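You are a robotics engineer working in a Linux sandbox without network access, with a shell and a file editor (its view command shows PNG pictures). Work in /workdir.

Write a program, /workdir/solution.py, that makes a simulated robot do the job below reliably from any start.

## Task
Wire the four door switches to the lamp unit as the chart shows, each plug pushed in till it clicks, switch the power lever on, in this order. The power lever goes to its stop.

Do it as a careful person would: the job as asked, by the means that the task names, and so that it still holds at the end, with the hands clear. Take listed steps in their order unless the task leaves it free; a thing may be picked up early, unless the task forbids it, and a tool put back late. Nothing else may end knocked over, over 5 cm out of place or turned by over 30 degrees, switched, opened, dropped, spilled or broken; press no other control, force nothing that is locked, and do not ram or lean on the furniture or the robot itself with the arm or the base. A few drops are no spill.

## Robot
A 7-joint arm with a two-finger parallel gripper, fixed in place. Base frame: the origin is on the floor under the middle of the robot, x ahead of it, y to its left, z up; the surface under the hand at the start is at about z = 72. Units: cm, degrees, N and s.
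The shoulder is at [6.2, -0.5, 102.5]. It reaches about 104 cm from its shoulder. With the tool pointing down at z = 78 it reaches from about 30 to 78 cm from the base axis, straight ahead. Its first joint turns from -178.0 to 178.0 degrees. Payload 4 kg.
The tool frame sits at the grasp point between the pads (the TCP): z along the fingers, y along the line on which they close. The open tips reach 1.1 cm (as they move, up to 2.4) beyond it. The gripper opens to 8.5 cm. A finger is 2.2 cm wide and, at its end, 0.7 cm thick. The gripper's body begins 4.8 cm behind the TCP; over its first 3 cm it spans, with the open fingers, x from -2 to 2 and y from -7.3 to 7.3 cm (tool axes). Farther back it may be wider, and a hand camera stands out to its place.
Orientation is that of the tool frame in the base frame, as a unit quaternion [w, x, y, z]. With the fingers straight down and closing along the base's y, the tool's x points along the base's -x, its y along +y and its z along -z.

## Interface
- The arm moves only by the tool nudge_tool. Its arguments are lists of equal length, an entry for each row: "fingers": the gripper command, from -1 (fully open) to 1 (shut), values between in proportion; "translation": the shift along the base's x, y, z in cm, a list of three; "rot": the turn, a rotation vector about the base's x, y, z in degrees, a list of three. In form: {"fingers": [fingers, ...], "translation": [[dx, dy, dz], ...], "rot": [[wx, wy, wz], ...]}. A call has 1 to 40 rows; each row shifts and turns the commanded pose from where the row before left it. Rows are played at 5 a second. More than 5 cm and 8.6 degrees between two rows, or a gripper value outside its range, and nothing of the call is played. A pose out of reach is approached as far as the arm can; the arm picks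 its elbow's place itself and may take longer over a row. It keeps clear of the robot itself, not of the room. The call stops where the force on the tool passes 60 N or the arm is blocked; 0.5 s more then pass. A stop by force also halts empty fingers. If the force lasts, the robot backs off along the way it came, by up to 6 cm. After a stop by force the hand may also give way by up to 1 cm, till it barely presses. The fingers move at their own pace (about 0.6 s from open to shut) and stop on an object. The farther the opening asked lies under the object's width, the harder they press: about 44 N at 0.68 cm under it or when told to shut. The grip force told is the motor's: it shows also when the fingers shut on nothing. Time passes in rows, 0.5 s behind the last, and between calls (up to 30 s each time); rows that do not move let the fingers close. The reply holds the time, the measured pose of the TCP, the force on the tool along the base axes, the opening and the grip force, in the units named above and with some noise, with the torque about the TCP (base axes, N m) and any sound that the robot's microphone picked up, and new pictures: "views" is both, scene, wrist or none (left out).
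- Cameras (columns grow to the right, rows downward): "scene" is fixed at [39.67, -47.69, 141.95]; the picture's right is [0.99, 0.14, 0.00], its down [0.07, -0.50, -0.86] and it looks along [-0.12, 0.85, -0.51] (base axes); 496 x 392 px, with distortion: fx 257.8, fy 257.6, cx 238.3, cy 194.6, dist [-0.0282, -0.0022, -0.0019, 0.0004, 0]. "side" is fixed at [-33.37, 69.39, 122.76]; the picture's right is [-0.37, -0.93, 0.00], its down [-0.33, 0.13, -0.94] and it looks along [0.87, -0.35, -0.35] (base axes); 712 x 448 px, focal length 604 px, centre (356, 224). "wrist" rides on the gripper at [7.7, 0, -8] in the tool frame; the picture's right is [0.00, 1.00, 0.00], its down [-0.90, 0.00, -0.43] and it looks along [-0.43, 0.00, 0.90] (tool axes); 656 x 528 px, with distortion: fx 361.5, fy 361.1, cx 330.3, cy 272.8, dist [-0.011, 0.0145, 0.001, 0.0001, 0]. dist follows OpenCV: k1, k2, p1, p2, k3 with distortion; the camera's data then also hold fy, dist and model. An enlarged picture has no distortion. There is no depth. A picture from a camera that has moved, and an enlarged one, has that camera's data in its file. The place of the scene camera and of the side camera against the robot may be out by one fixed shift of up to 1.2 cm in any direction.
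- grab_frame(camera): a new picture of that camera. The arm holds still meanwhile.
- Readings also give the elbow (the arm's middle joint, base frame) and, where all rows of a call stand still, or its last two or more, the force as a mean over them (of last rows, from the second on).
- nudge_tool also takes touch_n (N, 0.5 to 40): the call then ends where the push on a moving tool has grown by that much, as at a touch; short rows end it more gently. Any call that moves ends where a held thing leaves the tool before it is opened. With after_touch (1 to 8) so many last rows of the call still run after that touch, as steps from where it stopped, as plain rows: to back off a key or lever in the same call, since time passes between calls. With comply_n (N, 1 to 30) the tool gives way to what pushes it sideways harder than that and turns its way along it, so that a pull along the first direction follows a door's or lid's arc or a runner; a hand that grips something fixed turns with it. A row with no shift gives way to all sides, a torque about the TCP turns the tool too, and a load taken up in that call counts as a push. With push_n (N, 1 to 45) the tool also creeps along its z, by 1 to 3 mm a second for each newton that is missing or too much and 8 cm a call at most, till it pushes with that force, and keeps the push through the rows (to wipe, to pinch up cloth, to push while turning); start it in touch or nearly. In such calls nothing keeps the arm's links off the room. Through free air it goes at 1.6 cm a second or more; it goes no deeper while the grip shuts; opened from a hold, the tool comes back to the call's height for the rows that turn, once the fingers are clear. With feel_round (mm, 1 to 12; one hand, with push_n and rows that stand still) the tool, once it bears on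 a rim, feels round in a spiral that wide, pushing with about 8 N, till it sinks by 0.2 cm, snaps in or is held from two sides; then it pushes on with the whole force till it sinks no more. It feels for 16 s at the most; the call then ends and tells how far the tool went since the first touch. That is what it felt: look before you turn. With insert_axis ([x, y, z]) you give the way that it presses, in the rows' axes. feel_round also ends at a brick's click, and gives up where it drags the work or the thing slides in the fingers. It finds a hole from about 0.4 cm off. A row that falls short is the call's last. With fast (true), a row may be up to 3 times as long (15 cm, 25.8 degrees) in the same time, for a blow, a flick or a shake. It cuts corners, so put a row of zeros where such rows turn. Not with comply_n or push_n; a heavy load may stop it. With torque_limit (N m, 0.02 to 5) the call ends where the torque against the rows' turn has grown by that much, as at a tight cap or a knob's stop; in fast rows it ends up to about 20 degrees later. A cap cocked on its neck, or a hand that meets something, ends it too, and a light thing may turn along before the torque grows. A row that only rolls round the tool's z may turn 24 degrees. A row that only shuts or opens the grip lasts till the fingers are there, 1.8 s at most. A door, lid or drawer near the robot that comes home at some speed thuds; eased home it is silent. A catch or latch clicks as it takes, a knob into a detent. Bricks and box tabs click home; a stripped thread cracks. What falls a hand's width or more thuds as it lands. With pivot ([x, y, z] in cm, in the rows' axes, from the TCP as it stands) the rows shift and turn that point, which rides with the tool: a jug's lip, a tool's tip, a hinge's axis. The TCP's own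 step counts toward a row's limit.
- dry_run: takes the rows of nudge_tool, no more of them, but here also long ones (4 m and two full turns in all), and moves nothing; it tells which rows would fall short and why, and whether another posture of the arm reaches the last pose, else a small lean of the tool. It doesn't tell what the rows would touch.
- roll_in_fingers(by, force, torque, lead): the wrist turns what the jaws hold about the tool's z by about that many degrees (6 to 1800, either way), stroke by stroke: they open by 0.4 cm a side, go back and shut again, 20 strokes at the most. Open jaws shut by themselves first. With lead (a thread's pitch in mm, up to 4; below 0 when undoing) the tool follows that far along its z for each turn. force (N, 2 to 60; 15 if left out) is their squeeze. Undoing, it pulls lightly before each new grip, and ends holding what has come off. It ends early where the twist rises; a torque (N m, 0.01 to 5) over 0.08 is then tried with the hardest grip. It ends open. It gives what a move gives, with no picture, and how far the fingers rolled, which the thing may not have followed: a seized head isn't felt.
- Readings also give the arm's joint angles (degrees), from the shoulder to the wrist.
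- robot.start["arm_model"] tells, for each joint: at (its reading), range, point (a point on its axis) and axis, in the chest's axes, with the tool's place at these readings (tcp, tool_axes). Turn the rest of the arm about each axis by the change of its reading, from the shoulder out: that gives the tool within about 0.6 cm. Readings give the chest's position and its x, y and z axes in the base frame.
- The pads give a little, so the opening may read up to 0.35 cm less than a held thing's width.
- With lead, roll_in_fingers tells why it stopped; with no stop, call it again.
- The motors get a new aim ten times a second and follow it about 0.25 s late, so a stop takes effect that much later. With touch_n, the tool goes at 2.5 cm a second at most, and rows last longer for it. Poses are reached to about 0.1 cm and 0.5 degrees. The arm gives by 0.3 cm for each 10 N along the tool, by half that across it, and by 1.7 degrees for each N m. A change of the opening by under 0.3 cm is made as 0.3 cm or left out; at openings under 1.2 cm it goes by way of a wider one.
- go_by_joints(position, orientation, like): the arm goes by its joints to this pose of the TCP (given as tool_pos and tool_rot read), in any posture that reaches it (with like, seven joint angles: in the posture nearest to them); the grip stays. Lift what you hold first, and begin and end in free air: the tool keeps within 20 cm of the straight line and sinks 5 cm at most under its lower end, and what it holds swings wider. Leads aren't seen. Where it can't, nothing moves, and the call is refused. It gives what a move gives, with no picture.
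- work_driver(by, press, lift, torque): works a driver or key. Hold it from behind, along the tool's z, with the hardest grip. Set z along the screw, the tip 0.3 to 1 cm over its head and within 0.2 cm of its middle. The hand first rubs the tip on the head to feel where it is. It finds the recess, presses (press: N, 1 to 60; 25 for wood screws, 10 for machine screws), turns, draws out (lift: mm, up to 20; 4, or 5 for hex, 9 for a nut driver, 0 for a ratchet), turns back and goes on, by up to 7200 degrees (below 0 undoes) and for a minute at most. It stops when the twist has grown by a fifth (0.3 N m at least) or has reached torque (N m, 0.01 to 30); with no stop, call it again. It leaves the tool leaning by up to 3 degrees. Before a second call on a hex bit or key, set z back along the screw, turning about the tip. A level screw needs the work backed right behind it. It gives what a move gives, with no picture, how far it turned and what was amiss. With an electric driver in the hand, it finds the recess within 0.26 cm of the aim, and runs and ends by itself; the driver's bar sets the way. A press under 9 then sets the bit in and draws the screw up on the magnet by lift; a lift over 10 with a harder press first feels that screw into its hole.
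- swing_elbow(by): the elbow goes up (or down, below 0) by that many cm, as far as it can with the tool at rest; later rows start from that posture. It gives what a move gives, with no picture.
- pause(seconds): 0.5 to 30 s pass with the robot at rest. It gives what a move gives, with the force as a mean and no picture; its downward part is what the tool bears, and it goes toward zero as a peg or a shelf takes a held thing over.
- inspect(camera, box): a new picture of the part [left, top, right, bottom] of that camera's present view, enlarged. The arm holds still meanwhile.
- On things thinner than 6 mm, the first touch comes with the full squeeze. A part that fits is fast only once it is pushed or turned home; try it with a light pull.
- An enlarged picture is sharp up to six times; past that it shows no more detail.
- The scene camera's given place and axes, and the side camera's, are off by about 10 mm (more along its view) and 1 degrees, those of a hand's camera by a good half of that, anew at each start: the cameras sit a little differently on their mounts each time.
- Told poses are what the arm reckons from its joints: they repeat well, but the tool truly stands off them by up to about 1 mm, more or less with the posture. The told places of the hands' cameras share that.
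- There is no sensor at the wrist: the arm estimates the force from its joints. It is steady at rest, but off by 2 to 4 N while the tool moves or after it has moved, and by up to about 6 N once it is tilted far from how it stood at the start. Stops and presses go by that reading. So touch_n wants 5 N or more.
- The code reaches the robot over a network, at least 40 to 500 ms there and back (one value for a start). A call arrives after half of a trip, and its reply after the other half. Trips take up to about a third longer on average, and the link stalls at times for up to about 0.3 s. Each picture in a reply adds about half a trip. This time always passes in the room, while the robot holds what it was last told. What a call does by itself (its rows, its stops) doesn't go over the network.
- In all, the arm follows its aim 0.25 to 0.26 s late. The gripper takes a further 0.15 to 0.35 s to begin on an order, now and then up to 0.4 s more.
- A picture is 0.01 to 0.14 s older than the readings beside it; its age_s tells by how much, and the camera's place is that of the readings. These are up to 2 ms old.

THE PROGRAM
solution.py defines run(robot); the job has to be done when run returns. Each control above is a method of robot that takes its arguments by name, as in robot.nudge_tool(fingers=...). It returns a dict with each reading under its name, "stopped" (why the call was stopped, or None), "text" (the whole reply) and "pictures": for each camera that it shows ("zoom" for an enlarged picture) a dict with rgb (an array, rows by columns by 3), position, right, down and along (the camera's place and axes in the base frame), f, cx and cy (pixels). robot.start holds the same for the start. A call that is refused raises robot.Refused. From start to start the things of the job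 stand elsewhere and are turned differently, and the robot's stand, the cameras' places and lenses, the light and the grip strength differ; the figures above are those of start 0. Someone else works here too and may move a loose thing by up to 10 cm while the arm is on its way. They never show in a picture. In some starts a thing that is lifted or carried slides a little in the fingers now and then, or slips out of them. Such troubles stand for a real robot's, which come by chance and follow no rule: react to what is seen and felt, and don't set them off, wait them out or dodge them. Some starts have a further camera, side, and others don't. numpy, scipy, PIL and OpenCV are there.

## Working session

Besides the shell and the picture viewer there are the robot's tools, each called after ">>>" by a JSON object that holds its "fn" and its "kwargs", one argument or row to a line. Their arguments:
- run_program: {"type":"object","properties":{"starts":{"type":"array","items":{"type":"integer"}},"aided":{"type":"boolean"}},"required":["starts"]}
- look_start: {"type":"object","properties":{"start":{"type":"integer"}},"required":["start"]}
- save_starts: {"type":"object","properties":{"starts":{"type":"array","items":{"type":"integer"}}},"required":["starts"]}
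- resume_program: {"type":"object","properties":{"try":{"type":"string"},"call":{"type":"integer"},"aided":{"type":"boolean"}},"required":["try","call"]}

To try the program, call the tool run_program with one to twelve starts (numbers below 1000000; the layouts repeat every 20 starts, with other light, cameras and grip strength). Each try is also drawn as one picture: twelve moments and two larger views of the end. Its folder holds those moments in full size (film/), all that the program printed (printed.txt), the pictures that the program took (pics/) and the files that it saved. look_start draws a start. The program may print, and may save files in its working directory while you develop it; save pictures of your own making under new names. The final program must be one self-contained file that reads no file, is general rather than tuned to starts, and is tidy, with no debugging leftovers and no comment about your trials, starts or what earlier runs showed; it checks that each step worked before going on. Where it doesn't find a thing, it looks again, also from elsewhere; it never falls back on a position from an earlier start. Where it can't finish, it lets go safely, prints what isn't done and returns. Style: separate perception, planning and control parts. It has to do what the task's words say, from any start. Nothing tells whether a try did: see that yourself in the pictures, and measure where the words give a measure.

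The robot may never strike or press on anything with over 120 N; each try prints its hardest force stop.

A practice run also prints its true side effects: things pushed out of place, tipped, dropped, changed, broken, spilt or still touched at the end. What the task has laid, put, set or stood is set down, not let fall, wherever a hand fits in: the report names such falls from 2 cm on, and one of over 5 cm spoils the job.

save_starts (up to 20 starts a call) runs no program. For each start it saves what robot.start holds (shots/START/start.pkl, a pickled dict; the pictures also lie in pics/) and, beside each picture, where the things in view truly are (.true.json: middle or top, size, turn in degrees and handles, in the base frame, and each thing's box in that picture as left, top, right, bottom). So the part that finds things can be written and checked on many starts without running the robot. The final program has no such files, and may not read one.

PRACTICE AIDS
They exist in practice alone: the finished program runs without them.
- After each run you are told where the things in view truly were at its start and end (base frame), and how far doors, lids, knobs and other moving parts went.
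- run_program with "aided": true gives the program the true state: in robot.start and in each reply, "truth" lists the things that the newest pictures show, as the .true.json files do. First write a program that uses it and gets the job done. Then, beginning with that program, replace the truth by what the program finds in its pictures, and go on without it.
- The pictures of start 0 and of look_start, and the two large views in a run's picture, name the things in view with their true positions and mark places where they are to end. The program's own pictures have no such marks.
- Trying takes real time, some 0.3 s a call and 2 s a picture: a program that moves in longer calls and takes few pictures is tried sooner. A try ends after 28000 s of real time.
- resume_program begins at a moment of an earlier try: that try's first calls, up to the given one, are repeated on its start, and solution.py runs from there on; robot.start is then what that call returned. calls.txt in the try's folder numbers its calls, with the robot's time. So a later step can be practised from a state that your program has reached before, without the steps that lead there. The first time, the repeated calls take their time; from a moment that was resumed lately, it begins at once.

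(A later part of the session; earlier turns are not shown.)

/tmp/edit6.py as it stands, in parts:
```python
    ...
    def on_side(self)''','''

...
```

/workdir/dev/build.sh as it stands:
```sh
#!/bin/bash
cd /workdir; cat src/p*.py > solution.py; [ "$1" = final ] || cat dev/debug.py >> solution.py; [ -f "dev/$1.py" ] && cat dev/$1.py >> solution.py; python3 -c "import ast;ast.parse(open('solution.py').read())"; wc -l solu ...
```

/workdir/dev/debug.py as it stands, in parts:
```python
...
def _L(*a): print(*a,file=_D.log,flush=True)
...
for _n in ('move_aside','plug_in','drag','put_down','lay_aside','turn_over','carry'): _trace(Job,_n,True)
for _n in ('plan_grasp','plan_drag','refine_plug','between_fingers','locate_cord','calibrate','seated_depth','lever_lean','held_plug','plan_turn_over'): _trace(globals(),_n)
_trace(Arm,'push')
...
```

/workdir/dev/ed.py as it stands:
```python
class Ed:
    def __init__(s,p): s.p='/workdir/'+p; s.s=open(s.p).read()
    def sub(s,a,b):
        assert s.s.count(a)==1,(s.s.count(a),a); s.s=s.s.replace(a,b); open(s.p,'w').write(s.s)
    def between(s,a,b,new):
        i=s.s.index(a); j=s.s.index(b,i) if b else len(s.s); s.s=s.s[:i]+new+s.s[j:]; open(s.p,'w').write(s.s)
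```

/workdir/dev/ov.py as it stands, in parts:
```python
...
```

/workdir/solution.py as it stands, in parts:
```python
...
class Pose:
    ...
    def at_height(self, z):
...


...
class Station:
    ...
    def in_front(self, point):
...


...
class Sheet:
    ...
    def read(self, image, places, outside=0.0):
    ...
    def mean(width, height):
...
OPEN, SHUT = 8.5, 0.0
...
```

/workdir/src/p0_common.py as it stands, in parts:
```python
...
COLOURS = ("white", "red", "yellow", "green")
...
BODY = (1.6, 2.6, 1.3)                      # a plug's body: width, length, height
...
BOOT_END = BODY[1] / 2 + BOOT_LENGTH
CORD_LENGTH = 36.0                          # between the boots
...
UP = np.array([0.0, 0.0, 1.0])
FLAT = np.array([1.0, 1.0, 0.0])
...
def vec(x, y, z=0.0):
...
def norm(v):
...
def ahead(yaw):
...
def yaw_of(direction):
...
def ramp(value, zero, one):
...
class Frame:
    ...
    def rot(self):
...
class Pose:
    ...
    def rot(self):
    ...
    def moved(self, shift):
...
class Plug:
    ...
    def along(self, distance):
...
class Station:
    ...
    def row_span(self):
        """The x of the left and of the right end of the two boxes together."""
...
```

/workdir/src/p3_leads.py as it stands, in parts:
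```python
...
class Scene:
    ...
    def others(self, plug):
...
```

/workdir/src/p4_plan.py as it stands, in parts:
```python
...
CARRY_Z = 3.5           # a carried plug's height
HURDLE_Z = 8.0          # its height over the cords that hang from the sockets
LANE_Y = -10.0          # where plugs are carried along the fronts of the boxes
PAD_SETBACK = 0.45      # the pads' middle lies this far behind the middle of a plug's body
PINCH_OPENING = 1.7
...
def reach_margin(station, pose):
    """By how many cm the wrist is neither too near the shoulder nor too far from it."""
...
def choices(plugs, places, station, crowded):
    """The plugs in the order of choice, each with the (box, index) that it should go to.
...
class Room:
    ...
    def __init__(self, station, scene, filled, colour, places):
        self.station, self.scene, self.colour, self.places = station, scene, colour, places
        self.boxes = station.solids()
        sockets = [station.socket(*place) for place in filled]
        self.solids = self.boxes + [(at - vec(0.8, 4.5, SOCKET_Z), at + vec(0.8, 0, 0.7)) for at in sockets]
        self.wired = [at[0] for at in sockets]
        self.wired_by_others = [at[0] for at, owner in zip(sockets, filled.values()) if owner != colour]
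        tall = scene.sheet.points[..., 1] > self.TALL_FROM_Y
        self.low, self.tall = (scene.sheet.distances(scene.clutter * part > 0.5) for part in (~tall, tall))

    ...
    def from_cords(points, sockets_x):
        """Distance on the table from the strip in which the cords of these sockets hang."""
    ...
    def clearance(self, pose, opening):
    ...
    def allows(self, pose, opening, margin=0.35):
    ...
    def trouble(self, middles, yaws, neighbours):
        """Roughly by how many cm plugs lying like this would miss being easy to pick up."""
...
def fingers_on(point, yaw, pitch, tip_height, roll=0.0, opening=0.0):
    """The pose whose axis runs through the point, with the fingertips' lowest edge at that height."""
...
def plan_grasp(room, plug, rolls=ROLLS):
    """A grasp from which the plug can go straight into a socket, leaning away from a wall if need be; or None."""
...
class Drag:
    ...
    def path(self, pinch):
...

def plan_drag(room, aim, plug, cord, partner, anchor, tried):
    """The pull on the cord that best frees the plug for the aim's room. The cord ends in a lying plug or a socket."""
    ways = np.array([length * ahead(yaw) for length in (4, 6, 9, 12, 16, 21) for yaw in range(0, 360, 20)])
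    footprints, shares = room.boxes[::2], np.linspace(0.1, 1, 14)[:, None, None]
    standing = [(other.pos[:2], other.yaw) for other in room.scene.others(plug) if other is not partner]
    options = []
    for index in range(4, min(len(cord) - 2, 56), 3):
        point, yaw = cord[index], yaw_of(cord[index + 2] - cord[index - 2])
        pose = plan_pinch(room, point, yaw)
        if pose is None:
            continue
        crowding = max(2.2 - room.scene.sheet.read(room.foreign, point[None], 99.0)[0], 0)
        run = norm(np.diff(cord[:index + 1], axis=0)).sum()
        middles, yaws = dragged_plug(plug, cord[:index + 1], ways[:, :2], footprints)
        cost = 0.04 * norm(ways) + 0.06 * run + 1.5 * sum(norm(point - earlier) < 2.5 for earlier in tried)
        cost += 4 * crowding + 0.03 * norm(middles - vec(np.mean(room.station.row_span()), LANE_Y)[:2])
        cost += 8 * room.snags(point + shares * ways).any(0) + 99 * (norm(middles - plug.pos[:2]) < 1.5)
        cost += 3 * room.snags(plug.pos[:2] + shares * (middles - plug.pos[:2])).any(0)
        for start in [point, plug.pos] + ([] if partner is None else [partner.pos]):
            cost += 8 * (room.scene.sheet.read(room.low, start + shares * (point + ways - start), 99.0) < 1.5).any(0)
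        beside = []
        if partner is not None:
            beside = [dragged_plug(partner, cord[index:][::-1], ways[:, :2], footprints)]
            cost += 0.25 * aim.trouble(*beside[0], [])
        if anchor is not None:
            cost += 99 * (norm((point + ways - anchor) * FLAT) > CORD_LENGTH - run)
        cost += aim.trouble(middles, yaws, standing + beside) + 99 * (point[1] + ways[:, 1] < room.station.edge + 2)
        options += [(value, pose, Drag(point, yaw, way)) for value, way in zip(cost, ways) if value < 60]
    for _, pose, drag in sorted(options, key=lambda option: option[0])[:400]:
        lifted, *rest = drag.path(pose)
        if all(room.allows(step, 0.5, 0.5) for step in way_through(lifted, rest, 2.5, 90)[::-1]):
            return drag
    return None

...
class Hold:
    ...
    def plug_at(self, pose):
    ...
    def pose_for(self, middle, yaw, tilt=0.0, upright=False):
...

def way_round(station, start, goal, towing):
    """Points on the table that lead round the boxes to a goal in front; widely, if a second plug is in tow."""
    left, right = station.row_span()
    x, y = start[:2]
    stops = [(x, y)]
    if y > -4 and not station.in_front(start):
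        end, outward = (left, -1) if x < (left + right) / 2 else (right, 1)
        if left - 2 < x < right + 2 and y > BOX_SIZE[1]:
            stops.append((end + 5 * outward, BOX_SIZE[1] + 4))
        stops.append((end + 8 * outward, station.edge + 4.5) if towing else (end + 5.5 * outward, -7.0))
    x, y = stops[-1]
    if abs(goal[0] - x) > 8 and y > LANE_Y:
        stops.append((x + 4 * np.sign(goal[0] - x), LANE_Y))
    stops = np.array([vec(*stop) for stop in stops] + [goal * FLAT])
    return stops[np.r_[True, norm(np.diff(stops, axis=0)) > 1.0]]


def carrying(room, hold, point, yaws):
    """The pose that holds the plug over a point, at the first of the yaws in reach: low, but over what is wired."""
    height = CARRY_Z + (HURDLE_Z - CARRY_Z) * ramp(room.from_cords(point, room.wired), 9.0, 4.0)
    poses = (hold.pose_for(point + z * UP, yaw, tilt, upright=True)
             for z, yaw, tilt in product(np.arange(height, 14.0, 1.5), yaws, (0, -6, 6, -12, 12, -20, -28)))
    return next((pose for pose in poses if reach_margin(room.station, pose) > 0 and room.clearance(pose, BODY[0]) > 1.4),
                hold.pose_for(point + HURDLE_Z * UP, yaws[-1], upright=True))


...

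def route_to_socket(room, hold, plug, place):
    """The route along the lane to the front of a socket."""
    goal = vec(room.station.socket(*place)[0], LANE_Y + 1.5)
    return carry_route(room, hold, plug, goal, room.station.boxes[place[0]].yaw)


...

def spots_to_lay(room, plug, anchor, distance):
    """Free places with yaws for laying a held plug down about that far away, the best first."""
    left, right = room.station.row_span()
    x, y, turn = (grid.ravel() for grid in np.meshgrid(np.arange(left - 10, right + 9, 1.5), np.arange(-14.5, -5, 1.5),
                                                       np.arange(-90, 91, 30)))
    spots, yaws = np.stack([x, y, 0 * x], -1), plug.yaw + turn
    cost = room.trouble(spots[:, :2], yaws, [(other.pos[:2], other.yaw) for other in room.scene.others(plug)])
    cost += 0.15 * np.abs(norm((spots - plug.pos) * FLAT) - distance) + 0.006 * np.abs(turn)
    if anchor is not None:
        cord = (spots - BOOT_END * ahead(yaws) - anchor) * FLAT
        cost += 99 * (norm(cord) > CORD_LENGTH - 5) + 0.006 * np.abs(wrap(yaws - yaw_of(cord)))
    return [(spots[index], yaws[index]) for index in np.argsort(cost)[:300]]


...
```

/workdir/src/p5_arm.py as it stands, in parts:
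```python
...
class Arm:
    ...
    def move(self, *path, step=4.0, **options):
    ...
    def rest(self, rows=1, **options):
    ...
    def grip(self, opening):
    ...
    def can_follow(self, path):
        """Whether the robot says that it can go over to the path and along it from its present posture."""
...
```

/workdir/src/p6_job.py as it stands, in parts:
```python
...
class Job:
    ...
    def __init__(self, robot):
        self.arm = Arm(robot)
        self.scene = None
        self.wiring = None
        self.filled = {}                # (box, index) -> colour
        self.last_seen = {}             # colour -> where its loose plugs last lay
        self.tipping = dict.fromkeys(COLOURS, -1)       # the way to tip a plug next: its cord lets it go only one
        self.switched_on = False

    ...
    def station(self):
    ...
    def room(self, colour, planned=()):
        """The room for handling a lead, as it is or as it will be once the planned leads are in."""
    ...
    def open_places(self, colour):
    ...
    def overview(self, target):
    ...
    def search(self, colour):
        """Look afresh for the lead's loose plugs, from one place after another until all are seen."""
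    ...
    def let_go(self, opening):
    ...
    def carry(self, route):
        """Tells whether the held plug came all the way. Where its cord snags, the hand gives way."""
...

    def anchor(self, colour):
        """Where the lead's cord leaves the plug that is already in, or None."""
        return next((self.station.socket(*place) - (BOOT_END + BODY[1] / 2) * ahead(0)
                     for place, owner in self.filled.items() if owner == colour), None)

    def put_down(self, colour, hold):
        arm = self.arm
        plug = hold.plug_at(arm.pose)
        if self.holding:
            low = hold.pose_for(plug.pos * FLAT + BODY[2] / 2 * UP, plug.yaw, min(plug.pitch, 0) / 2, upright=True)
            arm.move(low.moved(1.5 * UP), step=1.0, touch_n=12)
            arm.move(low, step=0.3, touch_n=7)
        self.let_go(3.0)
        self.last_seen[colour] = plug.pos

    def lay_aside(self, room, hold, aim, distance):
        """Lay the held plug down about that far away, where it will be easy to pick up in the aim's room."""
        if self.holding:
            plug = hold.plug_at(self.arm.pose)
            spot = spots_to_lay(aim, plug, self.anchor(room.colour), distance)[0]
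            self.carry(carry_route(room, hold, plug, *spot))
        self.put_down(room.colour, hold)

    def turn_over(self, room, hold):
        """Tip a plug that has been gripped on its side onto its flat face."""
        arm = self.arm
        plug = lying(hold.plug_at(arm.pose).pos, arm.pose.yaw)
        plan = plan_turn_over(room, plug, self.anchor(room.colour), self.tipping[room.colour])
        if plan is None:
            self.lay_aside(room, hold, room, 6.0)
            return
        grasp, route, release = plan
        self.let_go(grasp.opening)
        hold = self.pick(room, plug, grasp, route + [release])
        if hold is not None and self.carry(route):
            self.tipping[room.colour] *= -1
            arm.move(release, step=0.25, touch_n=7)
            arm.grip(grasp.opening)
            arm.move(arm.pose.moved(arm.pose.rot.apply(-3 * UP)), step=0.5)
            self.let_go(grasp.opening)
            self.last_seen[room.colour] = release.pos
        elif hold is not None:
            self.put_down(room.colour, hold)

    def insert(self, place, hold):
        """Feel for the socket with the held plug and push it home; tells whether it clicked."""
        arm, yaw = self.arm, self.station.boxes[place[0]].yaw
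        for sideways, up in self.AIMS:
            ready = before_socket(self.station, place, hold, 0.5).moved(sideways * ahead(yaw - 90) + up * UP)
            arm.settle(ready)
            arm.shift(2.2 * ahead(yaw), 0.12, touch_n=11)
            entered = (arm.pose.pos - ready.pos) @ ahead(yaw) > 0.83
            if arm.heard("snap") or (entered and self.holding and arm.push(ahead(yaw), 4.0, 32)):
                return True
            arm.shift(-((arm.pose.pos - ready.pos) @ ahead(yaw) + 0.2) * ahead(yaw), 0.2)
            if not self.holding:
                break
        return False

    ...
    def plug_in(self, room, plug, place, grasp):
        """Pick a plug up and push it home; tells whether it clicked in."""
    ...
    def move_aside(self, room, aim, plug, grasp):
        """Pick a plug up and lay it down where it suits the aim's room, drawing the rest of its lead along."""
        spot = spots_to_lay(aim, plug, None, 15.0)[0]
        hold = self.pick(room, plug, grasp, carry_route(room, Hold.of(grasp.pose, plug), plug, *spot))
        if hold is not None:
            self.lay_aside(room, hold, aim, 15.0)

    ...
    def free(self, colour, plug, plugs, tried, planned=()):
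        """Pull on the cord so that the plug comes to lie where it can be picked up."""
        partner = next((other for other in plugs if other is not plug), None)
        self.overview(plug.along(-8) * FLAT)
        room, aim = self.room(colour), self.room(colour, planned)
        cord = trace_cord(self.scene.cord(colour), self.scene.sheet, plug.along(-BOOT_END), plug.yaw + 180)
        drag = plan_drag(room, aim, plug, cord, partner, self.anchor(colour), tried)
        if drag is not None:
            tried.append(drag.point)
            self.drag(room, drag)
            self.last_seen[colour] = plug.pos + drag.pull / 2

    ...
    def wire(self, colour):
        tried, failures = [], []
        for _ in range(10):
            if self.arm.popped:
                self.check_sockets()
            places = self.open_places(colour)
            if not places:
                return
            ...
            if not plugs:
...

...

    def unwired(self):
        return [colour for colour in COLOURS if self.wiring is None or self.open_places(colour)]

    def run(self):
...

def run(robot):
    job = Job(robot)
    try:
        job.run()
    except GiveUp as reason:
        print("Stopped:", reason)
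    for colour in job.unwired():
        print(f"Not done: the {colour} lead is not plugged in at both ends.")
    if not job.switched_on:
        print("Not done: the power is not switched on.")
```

View /tmp/a.png

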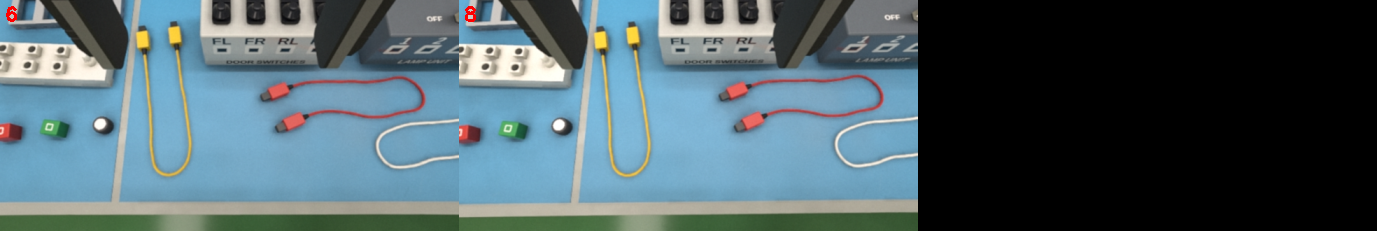

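```bash
cd /workdir && cp -r src /tmp/src_before_arc && cat > /tmp/e.py <<'E'
import sys; sys.path.insert(0,'dev')
from ed import Ed
e=Ed('src/p4_plan.py')
e.between('def carrying(','def route_to_socket','''def carrying(room, hold, point, yaws, lift=0.0):
    """The pose that holds the plug over a point, at the first of the yaws in reach and over what is wired."""
    height = max(lift, CARRY_Z + (HURDLE_Z - CARRY_Z) * ramp(room.from_cords(point, room.wired), 9.0, 4.0))
    poses = (hold.pose_for(point + z * UP, yaw, tilt, upright=True)
             for z, yaw, tilt in product(np.arange(height, 15.0, 1.5), yaws, (0, -6, 6, -12, 12, -20, -28)))
    return next((pose for pose in poses if reach_margin(room.station, pose) > 0 and room.clearance(pose, BODY[0]) > 1.4),
                hold.pose_for(point + HURDLE_Z * UP, yaws[-1], upright=True))


def carry_route(room, hold, plug, goal, goal_yaw):
    """Poses that carry a plug without folding its cord: up and over where it has to come back along it."""
    off_the_wall = plug.pos + (plug.roll + hold.roll) / 6 * ahead(plug.yaw - 90)
    stops = way_round(room.station, off_the_wall, goal, room.anchor is None)
    points = np.concatenate([stops[:1]] + [np.linspace(start, end, int(norm(end - start) / 2.5) + 2)[1:]
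                                           for start, end in zip(stops, stops[1:])])
    bend, route = plug.along(-LEG) * FLAT, [carrying(room, hold, stops[0], [plug.yaw])]
    for point in points[1:]:
        leg = point - bend
        bend = point - leg * min(1.0, LEG / norm(leg))
        lift = ARC * np.sqrt(max(LEG ** 2 - norm(leg) ** 2, 0.0))
        if room.anchor is not None:
            lift = min(lift, np.sqrt(max((CORD_LENGTH - 8) ** 2 - norm(point - room.anchor) ** 2, 0.0)))
        last = route[-1].yaw
        outward = goal_yaw + np.degrees(np.arcsin(np.sin(np.radians(yaw_of(leg) - goal_yaw)))) * min(1.0, norm(leg) / LEG) * FOLLOW
        route.append(carrying(room, hold, point, np.linspace(np.clip(outward, last - 22, last + 22), last, 3), lift))
    return route + [carrying(room, hold, stops[-1], [goal_yaw])]


''')
e.sub('''PAD_SETBACK =''','''LEG = 15.0              # from a loose plug to the bend in its lead
ARC, FOLLOW = 0.8, 0.6
PAD_SETBACK =''')
e.sub('''        tall = scene.sheet''','''        self.anchor = next((at - (BOOT_END + BODY[1] / 2) * ahead(0)       # where its cord leaves a plug that is in
                            for at, owner in zip(sockets, filled.values()) if owner == colour), None)
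        tall = scene.sheet''')
e.sub('def plan_drag(room, aim, plug, cord, partner, anchor, tried):','def plan_drag(room, aim, plug, cord, partner, tried):')
e.sub('''        if anchor is not None:
            cost += 99 * (norm((point + ways - anchor) * FLAT)''','''        if room.anchor is not None:
            cost += 99 * (norm((point + ways - room.anchor) * FLAT)''')
e.between('def spots_to_lay(',None,'''def spots_to_lay(room, plug, distance, avoid=()):
    """Free places with yaws for laying a held plug down about that far away, the best first.

    They differ from the lies to avoid, as the way its cord runs decides on which face a plug comes to rest.
    """
    left, right = room.station.row_span()
    x, y, yaws = (grid.ravel() for grid in np.meshgrid(np.arange(left - 10, right + 9, 1.5), np.arange(-14.5, -5, 1.5),
                                                       np.arange(-100, 101, 25)))
    spots = np.stack([x, y, 0 * x], -1)
    cost = room.trouble(spots[:, :2], yaws, [(other.pos[:2], other.yaw) for other in room.scene.others(plug)])
    cost += 0.1 * np.abs(norm((spots - plug.pos) * FLAT) - distance) + 0.004 * np.abs(yaws - plug.yaw)
    for lie in avoid:
        cost += 5 * ramp(norm((spots - lie.pos) * FLAT) + np.abs(yaws - lie.yaw) / 7, 18.0, 4.0)
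    if room.anchor is not None:
        span = norm((spots - BOOT_END * ahead(yaws) - room.anchor) * FLAT)
        cost += 99 * (span > CORD_LENGTH - 4) + 0.2 * np.maximum(span - 24, 0) + 0.01 * np.abs(yaws)
    return [(spots[index], yaws[index]) for index in np.argsort(cost)[:300]]


def tipped(room, hold, spot, yaw, side):
    """The pose that sets a plug down tipped halfway over to that side, or None if the hand has no room for it."""
    pose = fingers_on(spot + UP, yaw, hold.pitch, 0.1, 45 * side, 2.3)
    return pose if room.allows(pose, 2.3, 0.6) and reach_margin(room.station, pose) > 2 else None
''')
e=Ed('src/p6_job.py')
e.between('    def anchor(self, colour):','    def put_down','')
e.sub('spots_to_lay(aim, plug, self.anchor(room.colour), distance)[0]','spots_to_lay(aim, plug, distance)[0]')
e.sub('spots_to_lay(aim, plug, None, 15.0)[0]','spots_to_lay(aim, plug, 15.0)[0]')
e.sub('partner, self.anchor(colour), tried)','partner, tried)')
e.between('    def turn_over(','    def insert(','''    def turn_over(self, room, hold):
        """Lay a plug that has been gripped on its side down elsewhere, and tip it towards a flat face."""
        arm, lies = self.arm, self.on_side[room.colour]
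        plug = hold.plug_at(arm.pose)
        lies.append(plug)
        spot, yaw = spots_to_lay(room, plug, 6.0, lies)[0]
        if self.carry(carry_route(room, hold, plug, spot, yaw)):
            for side in (1, -1) if len(lies) % 2 else (-1, 1):
                release = tipped(room, hold, spot, yaw, side)
                if release and arm.can_follow([release]):
                    arm.move(release.moved(2.5 * UP), step=1.0, touch_n=12)
                    arm.move(release, step=0.25, touch_n=7)
                    arm.grip(2.3)
                    arm.move(arm.pose.moved(arm.pose.rot.apply(-3 * UP)), step=0.5)
                    self.let_go(2.3)
                    self.last_seen[room.colour] = spot
                    return
        self.put_down(room.colour, hold)

''')
e.sub('''        self.tipping = dict.fromkeys(COLOURS, -1)       # the way to tip a plug next: its cord lets it go only one
''','''        self.on_side = {colour: [] for colour in COLOURS}       # where its plugs were found on their sides
''')
e=Ed('dev/debug.py'); e.sub("'plan_turn_over'","'tipped'")
E
python3 /tmp/e.py; cat > dev/exp.py <<'E'
C=V['colour']; job.last_seen[C]=vec(*V['at'])
import sys as _s; _m=_s.modules[Job.__module__].__dict__ if Job.__module__ in _s.modules else Job.wire.__globals__
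Job.wire.__globals__.update(V.get('set',{}))
job.wire(C); job.overview(vec(-10,-9)); _L('= search')
E
echo '{"run":"019_start44","n":108,"colour":"white","at":[3,-12]}' > dev/var.json; dev/build.sh e3
```

```text
2005 solution.py
```

>>> {"fn": "resume_program", "kwargs": {
  "try": "019_start44",
  "call": 108,
  "aided": true
}}

```text
start 44: the program ran to its end; ended at 370 s after 48 calls; force stops 0; side effects: none; picture: runs/025_start44/film.png
truly, at the start (base frame, cm): green test lead middle [45.4, 29.0, 72.2]; green plug middle [53.6, 38.0, 72.6], turned -62.0 degrees; green plug middle [55.8, 34.0, 72.6], turned -62.0 degrees; red test lead middle [29.9, 51.4, 72.2]; red plug middle [20.2, 56.6, 72.6], turned 67.0 degrees; red plug middle [22.0, 60.8, 72.6], turned 67.0 degrees; white test lead middle [30.3, 39.1, 72.2]; white plug middle [39.2, 31.2, 72.6], turned -143.0 degrees; white plug middle [35.6, 28.4, 72.6], turned -143.0 degrees; yellow test lead middle [16.8, 67.6, 72.2]; yellow plug middle [22.6, 78.1, 72.6], turned -40.0 degrees; yellow plug middle [26.1, 75.1, 72.6], turned -40.0 degrees; power lever middle [43.5, 44.5, 81.1], turned to -22.0 degrees (shut -22.0, open 22.0)
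truly, at the end (base frame, cm): green test lead middle [45.4, 29.0, 72.2]; green plug middle [55.8, 34.0, 72.6], turned -62.0 degrees; red test lead middle [6.5, 55.7, 72.2]; red plug middle [11.4, 63.2, 72.7], turned -41.0 degrees; red plug middle [15.7, 65.8, 72.6], turned -29.0 degrees; white test lead middle [25.0, 45.2, 76.0]; white plug middle [27.8, 56.1, 76.2], turned -45.0 degrees; white plug middle [37.7, 46.2, 76.2], turned 135.0 degrees; yellow test lead middle [15.1, 69.4, 72.2]; yellow plug middle [22.6, 78.1, 72.6], turned -40.0 degrees; yellow plug middle [26.0, 75.0, 72.6], turned -52.0 degrees; power lever middle [43.5, 44.5, 81.1], turned to -22.0 degrees (shut -22.0, open 22.0); round mirror knob middle [5.3, 66.8, 72.8], turned -45.0 degrees; scrap tray middle [60.8, 24.0, 74.0], turned -45.0 degrees
truly, parts that move: power lever turns from -22 (shut) to 22 (open) degrees: -22 at the start, -22 to -22 on the way, -22 at the end
real 73 cpu 8
```

```bash
cd /workdir && R=$(ls runs | tail -1); python3 dev/summ.py $R | cut -c1-200; python3 dev/side.py $R; python3 dev/ov.py $R
```

```text
##### 025_start44

3 t246 search [([4.4 -14.3] y-96 m0.9), ([5.0 -9.8] y-96 m0.9)] white INdoor2 J@6 OK
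24 t320 search [([3.7 -17.3] y-100 m0.9)] white INlamp0 OK
41 t369 search
025_start44 w (5,-10) y-98 L door hand_ok -> other (5,-18) y81/90 h1.3 
```

View /tmp/a.png

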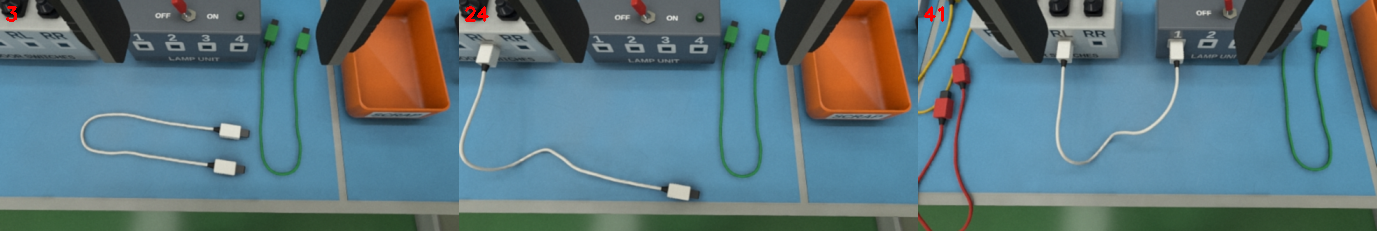

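```bash
cd /workdir && cat > dev/exp.py <<'E'
C=V['colour']; job.last_seen[C]=vec(*V['at'])
Job.wire.__globals__.update(V.get('set',{}))
plugs=job.search(C); room=job.room(C)
plug,place=choices(plugs,job.open_places(C),job.station,False)[V.get('k',0)]
place=tuple(V.get('place',place)); grasp=plan_grasp(room,plug)
job.plug_in(room,plug,place,grasp); job.search(C)
E
echo '{"run":"019_start44","n":108,"colour":"white","at":[3,-12],"set":{"ARC":0.35,"LANE_Y":-6.5}}' > dev/var.json
```

```text
(no output)
```

>>> {"fn": "resume_program", "kwargs": {
  "try": "019_start44",
  "call": 108,
  "aided": true
}}

```text
start 44: the program ran to its end; ended at 296 s after 22 calls; force stops 0; side effects: none; picture: runs/026_start44/film.png
truly, at the start (base frame, cm): green test lead middle [45.4, 29.0, 72.2]; green plug middle [53.6, 38.0, 72.6], turned -62.0 degrees; green plug middle [55.8, 34.0, 72.6], turned -62.0 degrees; red test lead middle [29.9, 51.4, 72.2]; red plug middle [20.2, 56.6, 72.6], turned 67.0 degrees; red plug middle [22.0, 60.8, 72.6], turned 67.0 degrees; white test lead middle [30.3, 39.1, 72.2]; white plug middle [39.2, 31.2, 72.6], turned -143.0 degrees; white plug middle [35.6, 28.4, 72.6], turned -143.0 degrees; yellow test lead middle [16.8, 67.6, 72.2]; yellow plug middle [22.6, 78.1, 72.6], turned -40.0 degrees; yellow plug middle [26.1, 75.1, 72.6], turned -40.0 degrees; power lever middle [43.5, 44.5, 81.1], turned to -22.0 degrees (shut -22.0, open 22.0)
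truly, at the end (base frame, cm): green test lead middle [45.4, 29.0, 72.2]; green plug middle [53.6, 38.0, 72.6], turned -62.0 degrees; green plug middle [55.8, 34.0, 72.6], turned -62.0 degrees; red test lead middle [6.5, 55.7, 72.2]; red plug middle [11.4, 63.2, 72.7], turned -41.0 degrees; red plug middle [15.7, 65.8, 72.6], turned -29.0 degrees; white test lead middle [26.2, 43.3, 74.2]; white plug middle [27.8, 56.1, 76.3], turned -45.0 degrees; white plug middle [35.5, 28.6, 72.6], turned -142.0 degrees; yellow test lead middle [15.1, 69.4, 72.2]; yellow plug middle [22.6, 78.1, 72.6], turned -40.0 degrees; yellow plug middle [26.0, 75.0, 72.6], turned -52.0 degrees; power lever middle [43.5, 44.5, 81.1], turned to -22.0 degrees (shut -22.0, open 22.0); scrap tray middle [60.8, 24.0, 74.0], turned -45.0 degrees
truly, parts that move: power lever turns from -22 (shut) to 22 (open) degrees: -22 at the start, -22 to -22 on the way, -22 at the end
real 32 cpu 3
```

```bash
cd /workdir && R=$(ls runs | tail -1); python3 dev/summ.py $R | cut -c1-200; python3 dev/side.py $R; python3 dev/ov.py $R; ls runs/$R/film
```

```text
##### 026_start44

3 t246 search [([4.4 -14.3] y-96 m0.9), ([5.0 -9.8] y-96 m0.9)] white INdoor2 OK
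19 t296 search [([4.3 -14.3] y-96 m0.9)]
026_start44 w (5,-10) y-98 L door hand_ok -> other (4,-15) y-97/90 h1.3 
00_240s.png
01_240s.png
02_254s.png
03_254s.png
04_254s.png
05_273s.png
06_273s.png
07_290s.png
08_290s.png
09_290s.png
10_296s.png
11_296s.png
```

View /tmp/a.png

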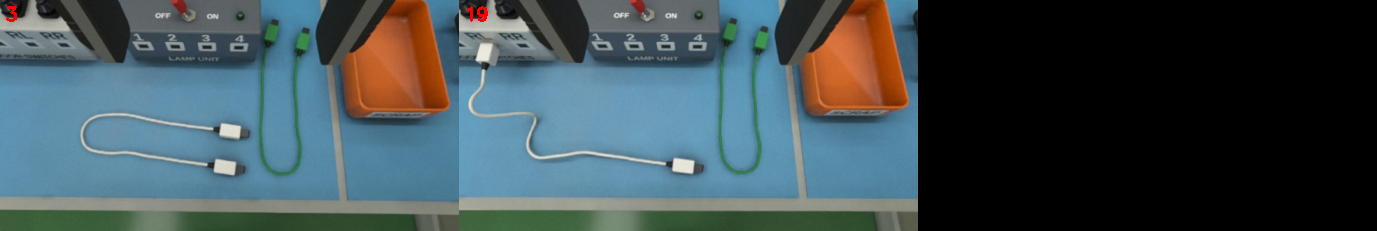

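```bash
cd /workdir && cat > /tmp/e.py <<'E'
import sys; sys.path.insert(0,'dev')
from ed import Ed
e=Ed('src/p4_plan.py')
e.sub('ARC, FOLLOW = 0.8, 0.6','ARC, FOLLOW = 0.35, 0.6')
e.sub('''LANE_Y = -10.0          # where plugs are carried along the fronts of the boxes
''','''LANE_Y = -6.5           # where plugs are carried along the fronts of the boxes
READY_Y = -8.5          # where a plug is looked at before it goes in
''')
e.sub('vec(np.mean(room.station.row_span()), LANE_Y)[:2]','vec(np.mean(room.station.row_span()), -10)[:2]')
e.sub('''    if abs(goal[0] - x) > 8 and y > LANE_Y:
        stops.append((x + 4 * np.sign(goal[0] - x), LANE_Y))
''','''    if abs(goal[0] - x) > 10:
        stops += [(x + share * (goal[0] - x), lane) for share in (0.3, 0.8)]
''')
e.sub('def way_round(station, start, goal, towing):','def way_round(station, start, goal, lane, towing):')
e.sub('''    stops = way_round(room.station, off_the_wall, goal, room.anchor is None)
''','''    lane = LANE_Y if room.station.in_front(plug.pos) else READY_Y - 3
    stops = way_round(room.station, off_the_wall, goal, lane, room.anchor is None)
''')
e.sub('LANE_Y + 1.5)','READY_Y)')
e=Ed('src/p6_job.py')
e.between('def run(robot):',None,'''def run(robot):
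    job = Job(robot)
    try:
        job.run()
    except (GiveUp, robot.Refused) as reason:
        print("Stopped:", reason)
        job.withdraw()
    for colour in job.unwired():
        print(f"Not done: the {colour} lead is not plugged in at both ends.")
    if not job.switched_on:
        print("Not done: the power is not switched on.")
''')
e.sub('''    def unwired(self):''','''    def withdraw(self):
        """Set down whatever is held and take the hand up."""
        if self.station is None:
            return
        if self.arm.opening == SHUT and self.arm.width > 0.1:
            self.arm.move(self.arm.pose.at_height(3.0), step=0.5, touch_n=7)
        self.let_go(3.0)

    def unwired(self):''')
E
python3 /tmp/e.py; sed -i 's/for _ in range(10):/for _ in range(8):/' src/p6_job.py; dev/build.sh; sed -i 's/^        for _ in range(3):\n            for colour in order/XX/' solution.py; python3 - <<'E'
s=open('/workdir/dev/build.sh').read()
print(s)
E
```

```text
2010 solution.py
#!/bin/bash
cd /workdir; cat src/p*.py > solution.py; [ "$1" = final ] || cat dev/debug.py >> solution.py; [ -f "dev/$1.py" ] && cat dev/$1.py >> solution.py; python3 -c "import ast;ast.parse(open('solution.py').read())"; wc -l solution.py
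```

>>> {"fn": "run_program", "kwargs": {
  "starts": [41,43,45,46],
  "aided": true
}}

```text
start 41: the program ran to its end; ended at 613 s after 282 calls; force stops 0; side effects: none; picture: runs/027_start41/film.png
truly, at the start (base frame, cm): green test lead middle [52.1, 29.7, 72.2]; green plug middle [58.7, 40.1, 72.6], turned -56.0 degrees; green plug middle [61.3, 36.3, 72.6], turned -56.0 degrees; red test lead middle [16.5, 39.1, 72.2]; red plug middle [9.2, 48.6, 72.6], turned 27.0 degrees; red plug middle [13.3, 50.7, 72.6], turned 27.0 degrees; white test lead middle [32.2, 28.3, 72.2]; white plug middle [36.5, 17.2, 72.6], turned -170.0 degrees; white plug middle [32.0, 16.4, 72.6], turned -170.0 degrees; yellow test lead middle [16.0, 63.5, 72.2]; yellow plug middle [25.3, 71.3, 72.6], turned -69.0 degrees; yellow plug middle [27.0, 67.0, 72.6], turned -69.0 degrees; power lever middle [40.0, 33.9, 81.1], turned to -22.0 degrees (shut -22.0, open 22.0)
truly, at the end (base frame, cm): green test lead middle [22.5, 37.5, 75.7]; green plug middle [37.0, 32.7, 76.2], turned -44.0 degrees; green plug middle [18.6, 51.1, 76.2], turned -45.0 degrees; red test lead middle [27.0, 32.5, 74.9]; red plug middle [21.4, 48.3, 76.2], turned -45.0 degrees; red plug middle [42.6, 27.1, 76.2], turned -45.0 degrees; white test lead middle [25.1, 38.5, 73.9]; white plug middle [24.3, 45.5, 76.2], turned -45.0 degrees; white plug middle [34.2, 35.6, 76.2], turned 135.0 degrees; yellow test lead middle [27.3, 30.1, 74.5]; yellow plug middle [39.8, 29.9, 76.2], turned -45.0 degrees; yellow plug middle [27.1, 42.6, 76.2], turned -45.0 degrees; power lever middle [40.9, 32.9, 81.1], turned to 22.0 degrees (shut -22.0, open 22.0); scrap tray middle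 [57.3, 13.4, 74.0], turned -45.0 degrees; wiring chart middle [52.3, 69.2, 85.3], turned -40.0 degrees
truly, parts that move: power lever turns from -22 (shut) to 22 (open) degrees: -22 at the start, -22 to 22 on the way, 22 at the end
real 411 cpu 37

start 43: the program ran to its end; ended at 659 s after 324 calls; force stops 0; side effects: none; picture: runs/027_start43/film.png
truly, at the start (base frame, cm): green test lead middle [61.0, 23.2, 72.3]; green plug middle [61.9, 34.9, 72.6], turned -40.0 degrees; green plug middle [65.5, 32.0, 72.6], turned -40.0 degrees; red test lead middle [20.7, 36.0, 72.2]; red plug middle [13.6, 45.6, 72.6], turned 26.0 degrees; red plug middle [17.7, 47.6, 72.6], turned 26.0 degrees; white test lead middle [37.6, 33.2, 72.2]; white plug middle [45.8, 24.2, 72.6], turned -159.0 degrees; white plug middle [41.5, 22.5, 72.6], turned -159.0 degrees; yellow test lead middle [30.4, 56.8, 72.2]; yellow plug middle [39.4, 63.3, 72.6], turned -51.0 degrees; yellow plug middle [42.3, 59.7, 72.6], turned -51.0 degrees; power lever middle [50.6, 30.3, 81.1], turned to -22.0 degrees (shut -22.0, open 22.0); scrap tray middle [67.9, 9.9, 74.0], turned -45.0 degrees
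truly, at the end (base frame, cm): green test lead middle [33.7, 33.6, 75.8]; green plug middle [47.4, 29.0, 76.2], turned -45.0 degrees; green plug middle [29.2, 47.6, 76.2], turned -45.0 degrees; red test lead middle [38.6, 28.6, 74.4]; red plug middle [32.0, 44.7, 76.2], turned -44.0 degrees; red plug middle [53.2, 23.4, 76.2], turned -43.0 degrees; white test lead middle [35.0, 36.1, 74.2]; white plug middle [34.9, 41.9, 76.2], turned -45.0 degrees; white plug middle [44.8, 32.0, 76.2], turned -45.0 degrees; yellow test lead middle [37.5, 31.4, 76.0]; yellow plug middle [50.4, 26.4, 76.2], turned -45.0 degrees; yellow plug middle [37.7, 39.1, 76.2], turned -45.0 degrees; power lever middle [51.5, 29.3, 81.1], turned to 22.0 degrees (shut -22.0, open 22.0); wiring chart middle [70.7, 52.5, 85.3], turned -37.0 degrees; scrap tray middle [67.9, 9.9, 74.0], turned -45.0 degrees
truly, parts that move: power lever turns from -22 (shut) to 22 (open) degrees: -22 at the start, -22 to 22 on the way, 22 at the end
real 460 cpu 53

start 45: the program ran to its end; ended at 704 s after 331 calls; force stops 0; side effects: none; picture: runs/027_start45/film.png
truly, at the start (base frame, cm): green test lead middle [65.9, 27.1, 72.2]; green plug middle [70.3, 37.5, 72.6], turned -23.0 degrees; green plug middle [74.6, 35.7, 72.6], turned -23.0 degrees; red test lead middle [29.3, 45.1, 72.2]; red plug middle [24.5, 56.0, 72.6], turned 13.0 degrees; red plug middle [28.9, 57.0, 72.6], turned 13.0 degrees; white test lead middle [43.6, 31.9, 72.2]; white plug middle [52.8, 24.3, 72.6], turned -141.0 degrees; white plug middle [49.2, 21.4, 72.6], turned -141.0 degrees; yellow test lead middle [38.1, 69.9, 72.2]; yellow plug middle [44.1, 79.5, 72.6], turned -31.0 degrees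; yellow plug middle [48.1, 77.1, 72.6], turned -31.0 degrees; power lever middle [54.1, 40.9, 81.1], turned to -22.0 degrees (shut -22.0, open 22.0); scrap tray middle [71.4, 20.5, 74.0], turned -45.0 degrees
truly, at the end (base frame, cm): green test lead middle [37.1, 43.1, 75.2]; green plug middle [51.1, 39.8, 76.2], turned -45.0 degrees; green plug middle [32.7, 58.2, 76.2], turned -45.0 degrees; red test lead middle [40.4, 39.5, 75.0]; red plug middle [35.6, 55.4, 76.2], turned -45.0 degrees; red plug middle [56.8, 34.2, 76.2], turned -45.0 degrees; white test lead middle [36.7, 43.1, 74.5]; white plug middle [38.4, 52.5, 76.2], turned -45.0 degrees; white plug middle [48.3, 42.6, 76.2], turned -45.0 degrees; yellow test lead middle [38.1, 69.9, 72.2]; yellow plug middle [44.1, 79.5, 72.6], turned -31.0 degrees; yellow plug middle [48.1, 77.1, 72.6], turned -31.0 degrees; power lever middle [54.1, 40.9, 81.1], turned to -22.0 degrees (shut -22.0, open 22.0); round mirror knob middle [15.9, 63.3, 72.8], turned -45.0 degrees; green unlock button middle [11.3, 67.2, 73.0], turned -51.0 degrees; white guide frame middle [16.6, 74.6, 74.1], turned -47.0 degrees
truly, parts that move: power lever turns from -22 (shut) to 22 (open) degrees: -22 at the start, -22 to -22 on the way, -22 at the end
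Not done: the yellow lead is not plugged in at both ends.
Not done: the power is not switched on.
real 427 cpu 88

start 46: the program ran to its end; ended at 646 s after 266 calls; force stops 0; side effects: none; picture: runs/027_start46/film.png
truly, at the start (base frame, cm): green test lead middle [60.1, 26.0, 72.2]; green plug middle [65.3, 34.0, 72.6], turned -13.0 degrees; green plug middle [69.7, 33.0, 72.6], turned -13.0 degrees; red test lead middle [12.9, 43.4, 72.2]; red plug middle [8.4, 54.5, 72.6], turned 11.0 degrees; red plug middle [12.9, 55.4, 72.6], turned 11.0 degrees; white test lead middle [30.7, 33.0, 72.2]; white plug middle [37.3, 23.1, 72.6], turned -157.0 degrees; white plug middle [33.1, 21.3, 72.6], turned -157.0 degrees; yellow test lead middle [20.3, 65.4, 72.2]; yellow plug middle [29.9, 72.8, 72.6], turned -71.0 degrees; yellow plug middle [31.4, 68.5, 72.6], turned -71.0 degrees; power lever middle [43.5, 37.4, 81.1], turned to -22.0 degrees (shut -22.0, open 22.0)
truly, at the end (base frame, cm): green test lead middle [26.4, 39.0, 75.2]; green plug middle [40.5, 36.3, 76.2], turned -45.0 degrees; green plug middle [22.1, 54.7, 76.2], turned 135.0 degrees; red test lead middle [30.7, 36.1, 74.9]; red plug middle [25.0, 51.8, 76.2], turned -45.0 degrees; red plug middle [46.2, 30.6, 76.2], turned -45.0 degrees; white test lead middle [25.8, 39.7, 74.7]; white plug middle [27.8, 49.0, 76.2], turned -45.0 degrees; white plug middle [37.7, 39.1, 76.2], turned -45.0 degrees; yellow test lead middle [30.4, 38.5, 76.0]; yellow plug middle [43.3, 33.4, 76.2], turned -45.0 degrees; yellow plug middle [30.6, 46.2, 76.2], turned -45.0 degrees; power lever middle [44.5, 36.4, 81.1], turned to 22.0 degrees (shut -22.0, open 22.0); wiring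 chart middle [66.8, 59.9, 85.3], turned -38.0 degrees; scrap tray middle [60.8, 17.0, 74.0], turned -45.0 degrees
truly, parts that move: power lever turns from -22 (shut) to 22 (open) degrees: -22 at the start, -22 to 22 on the way, 22 at the end
real 436 cpu 36
```

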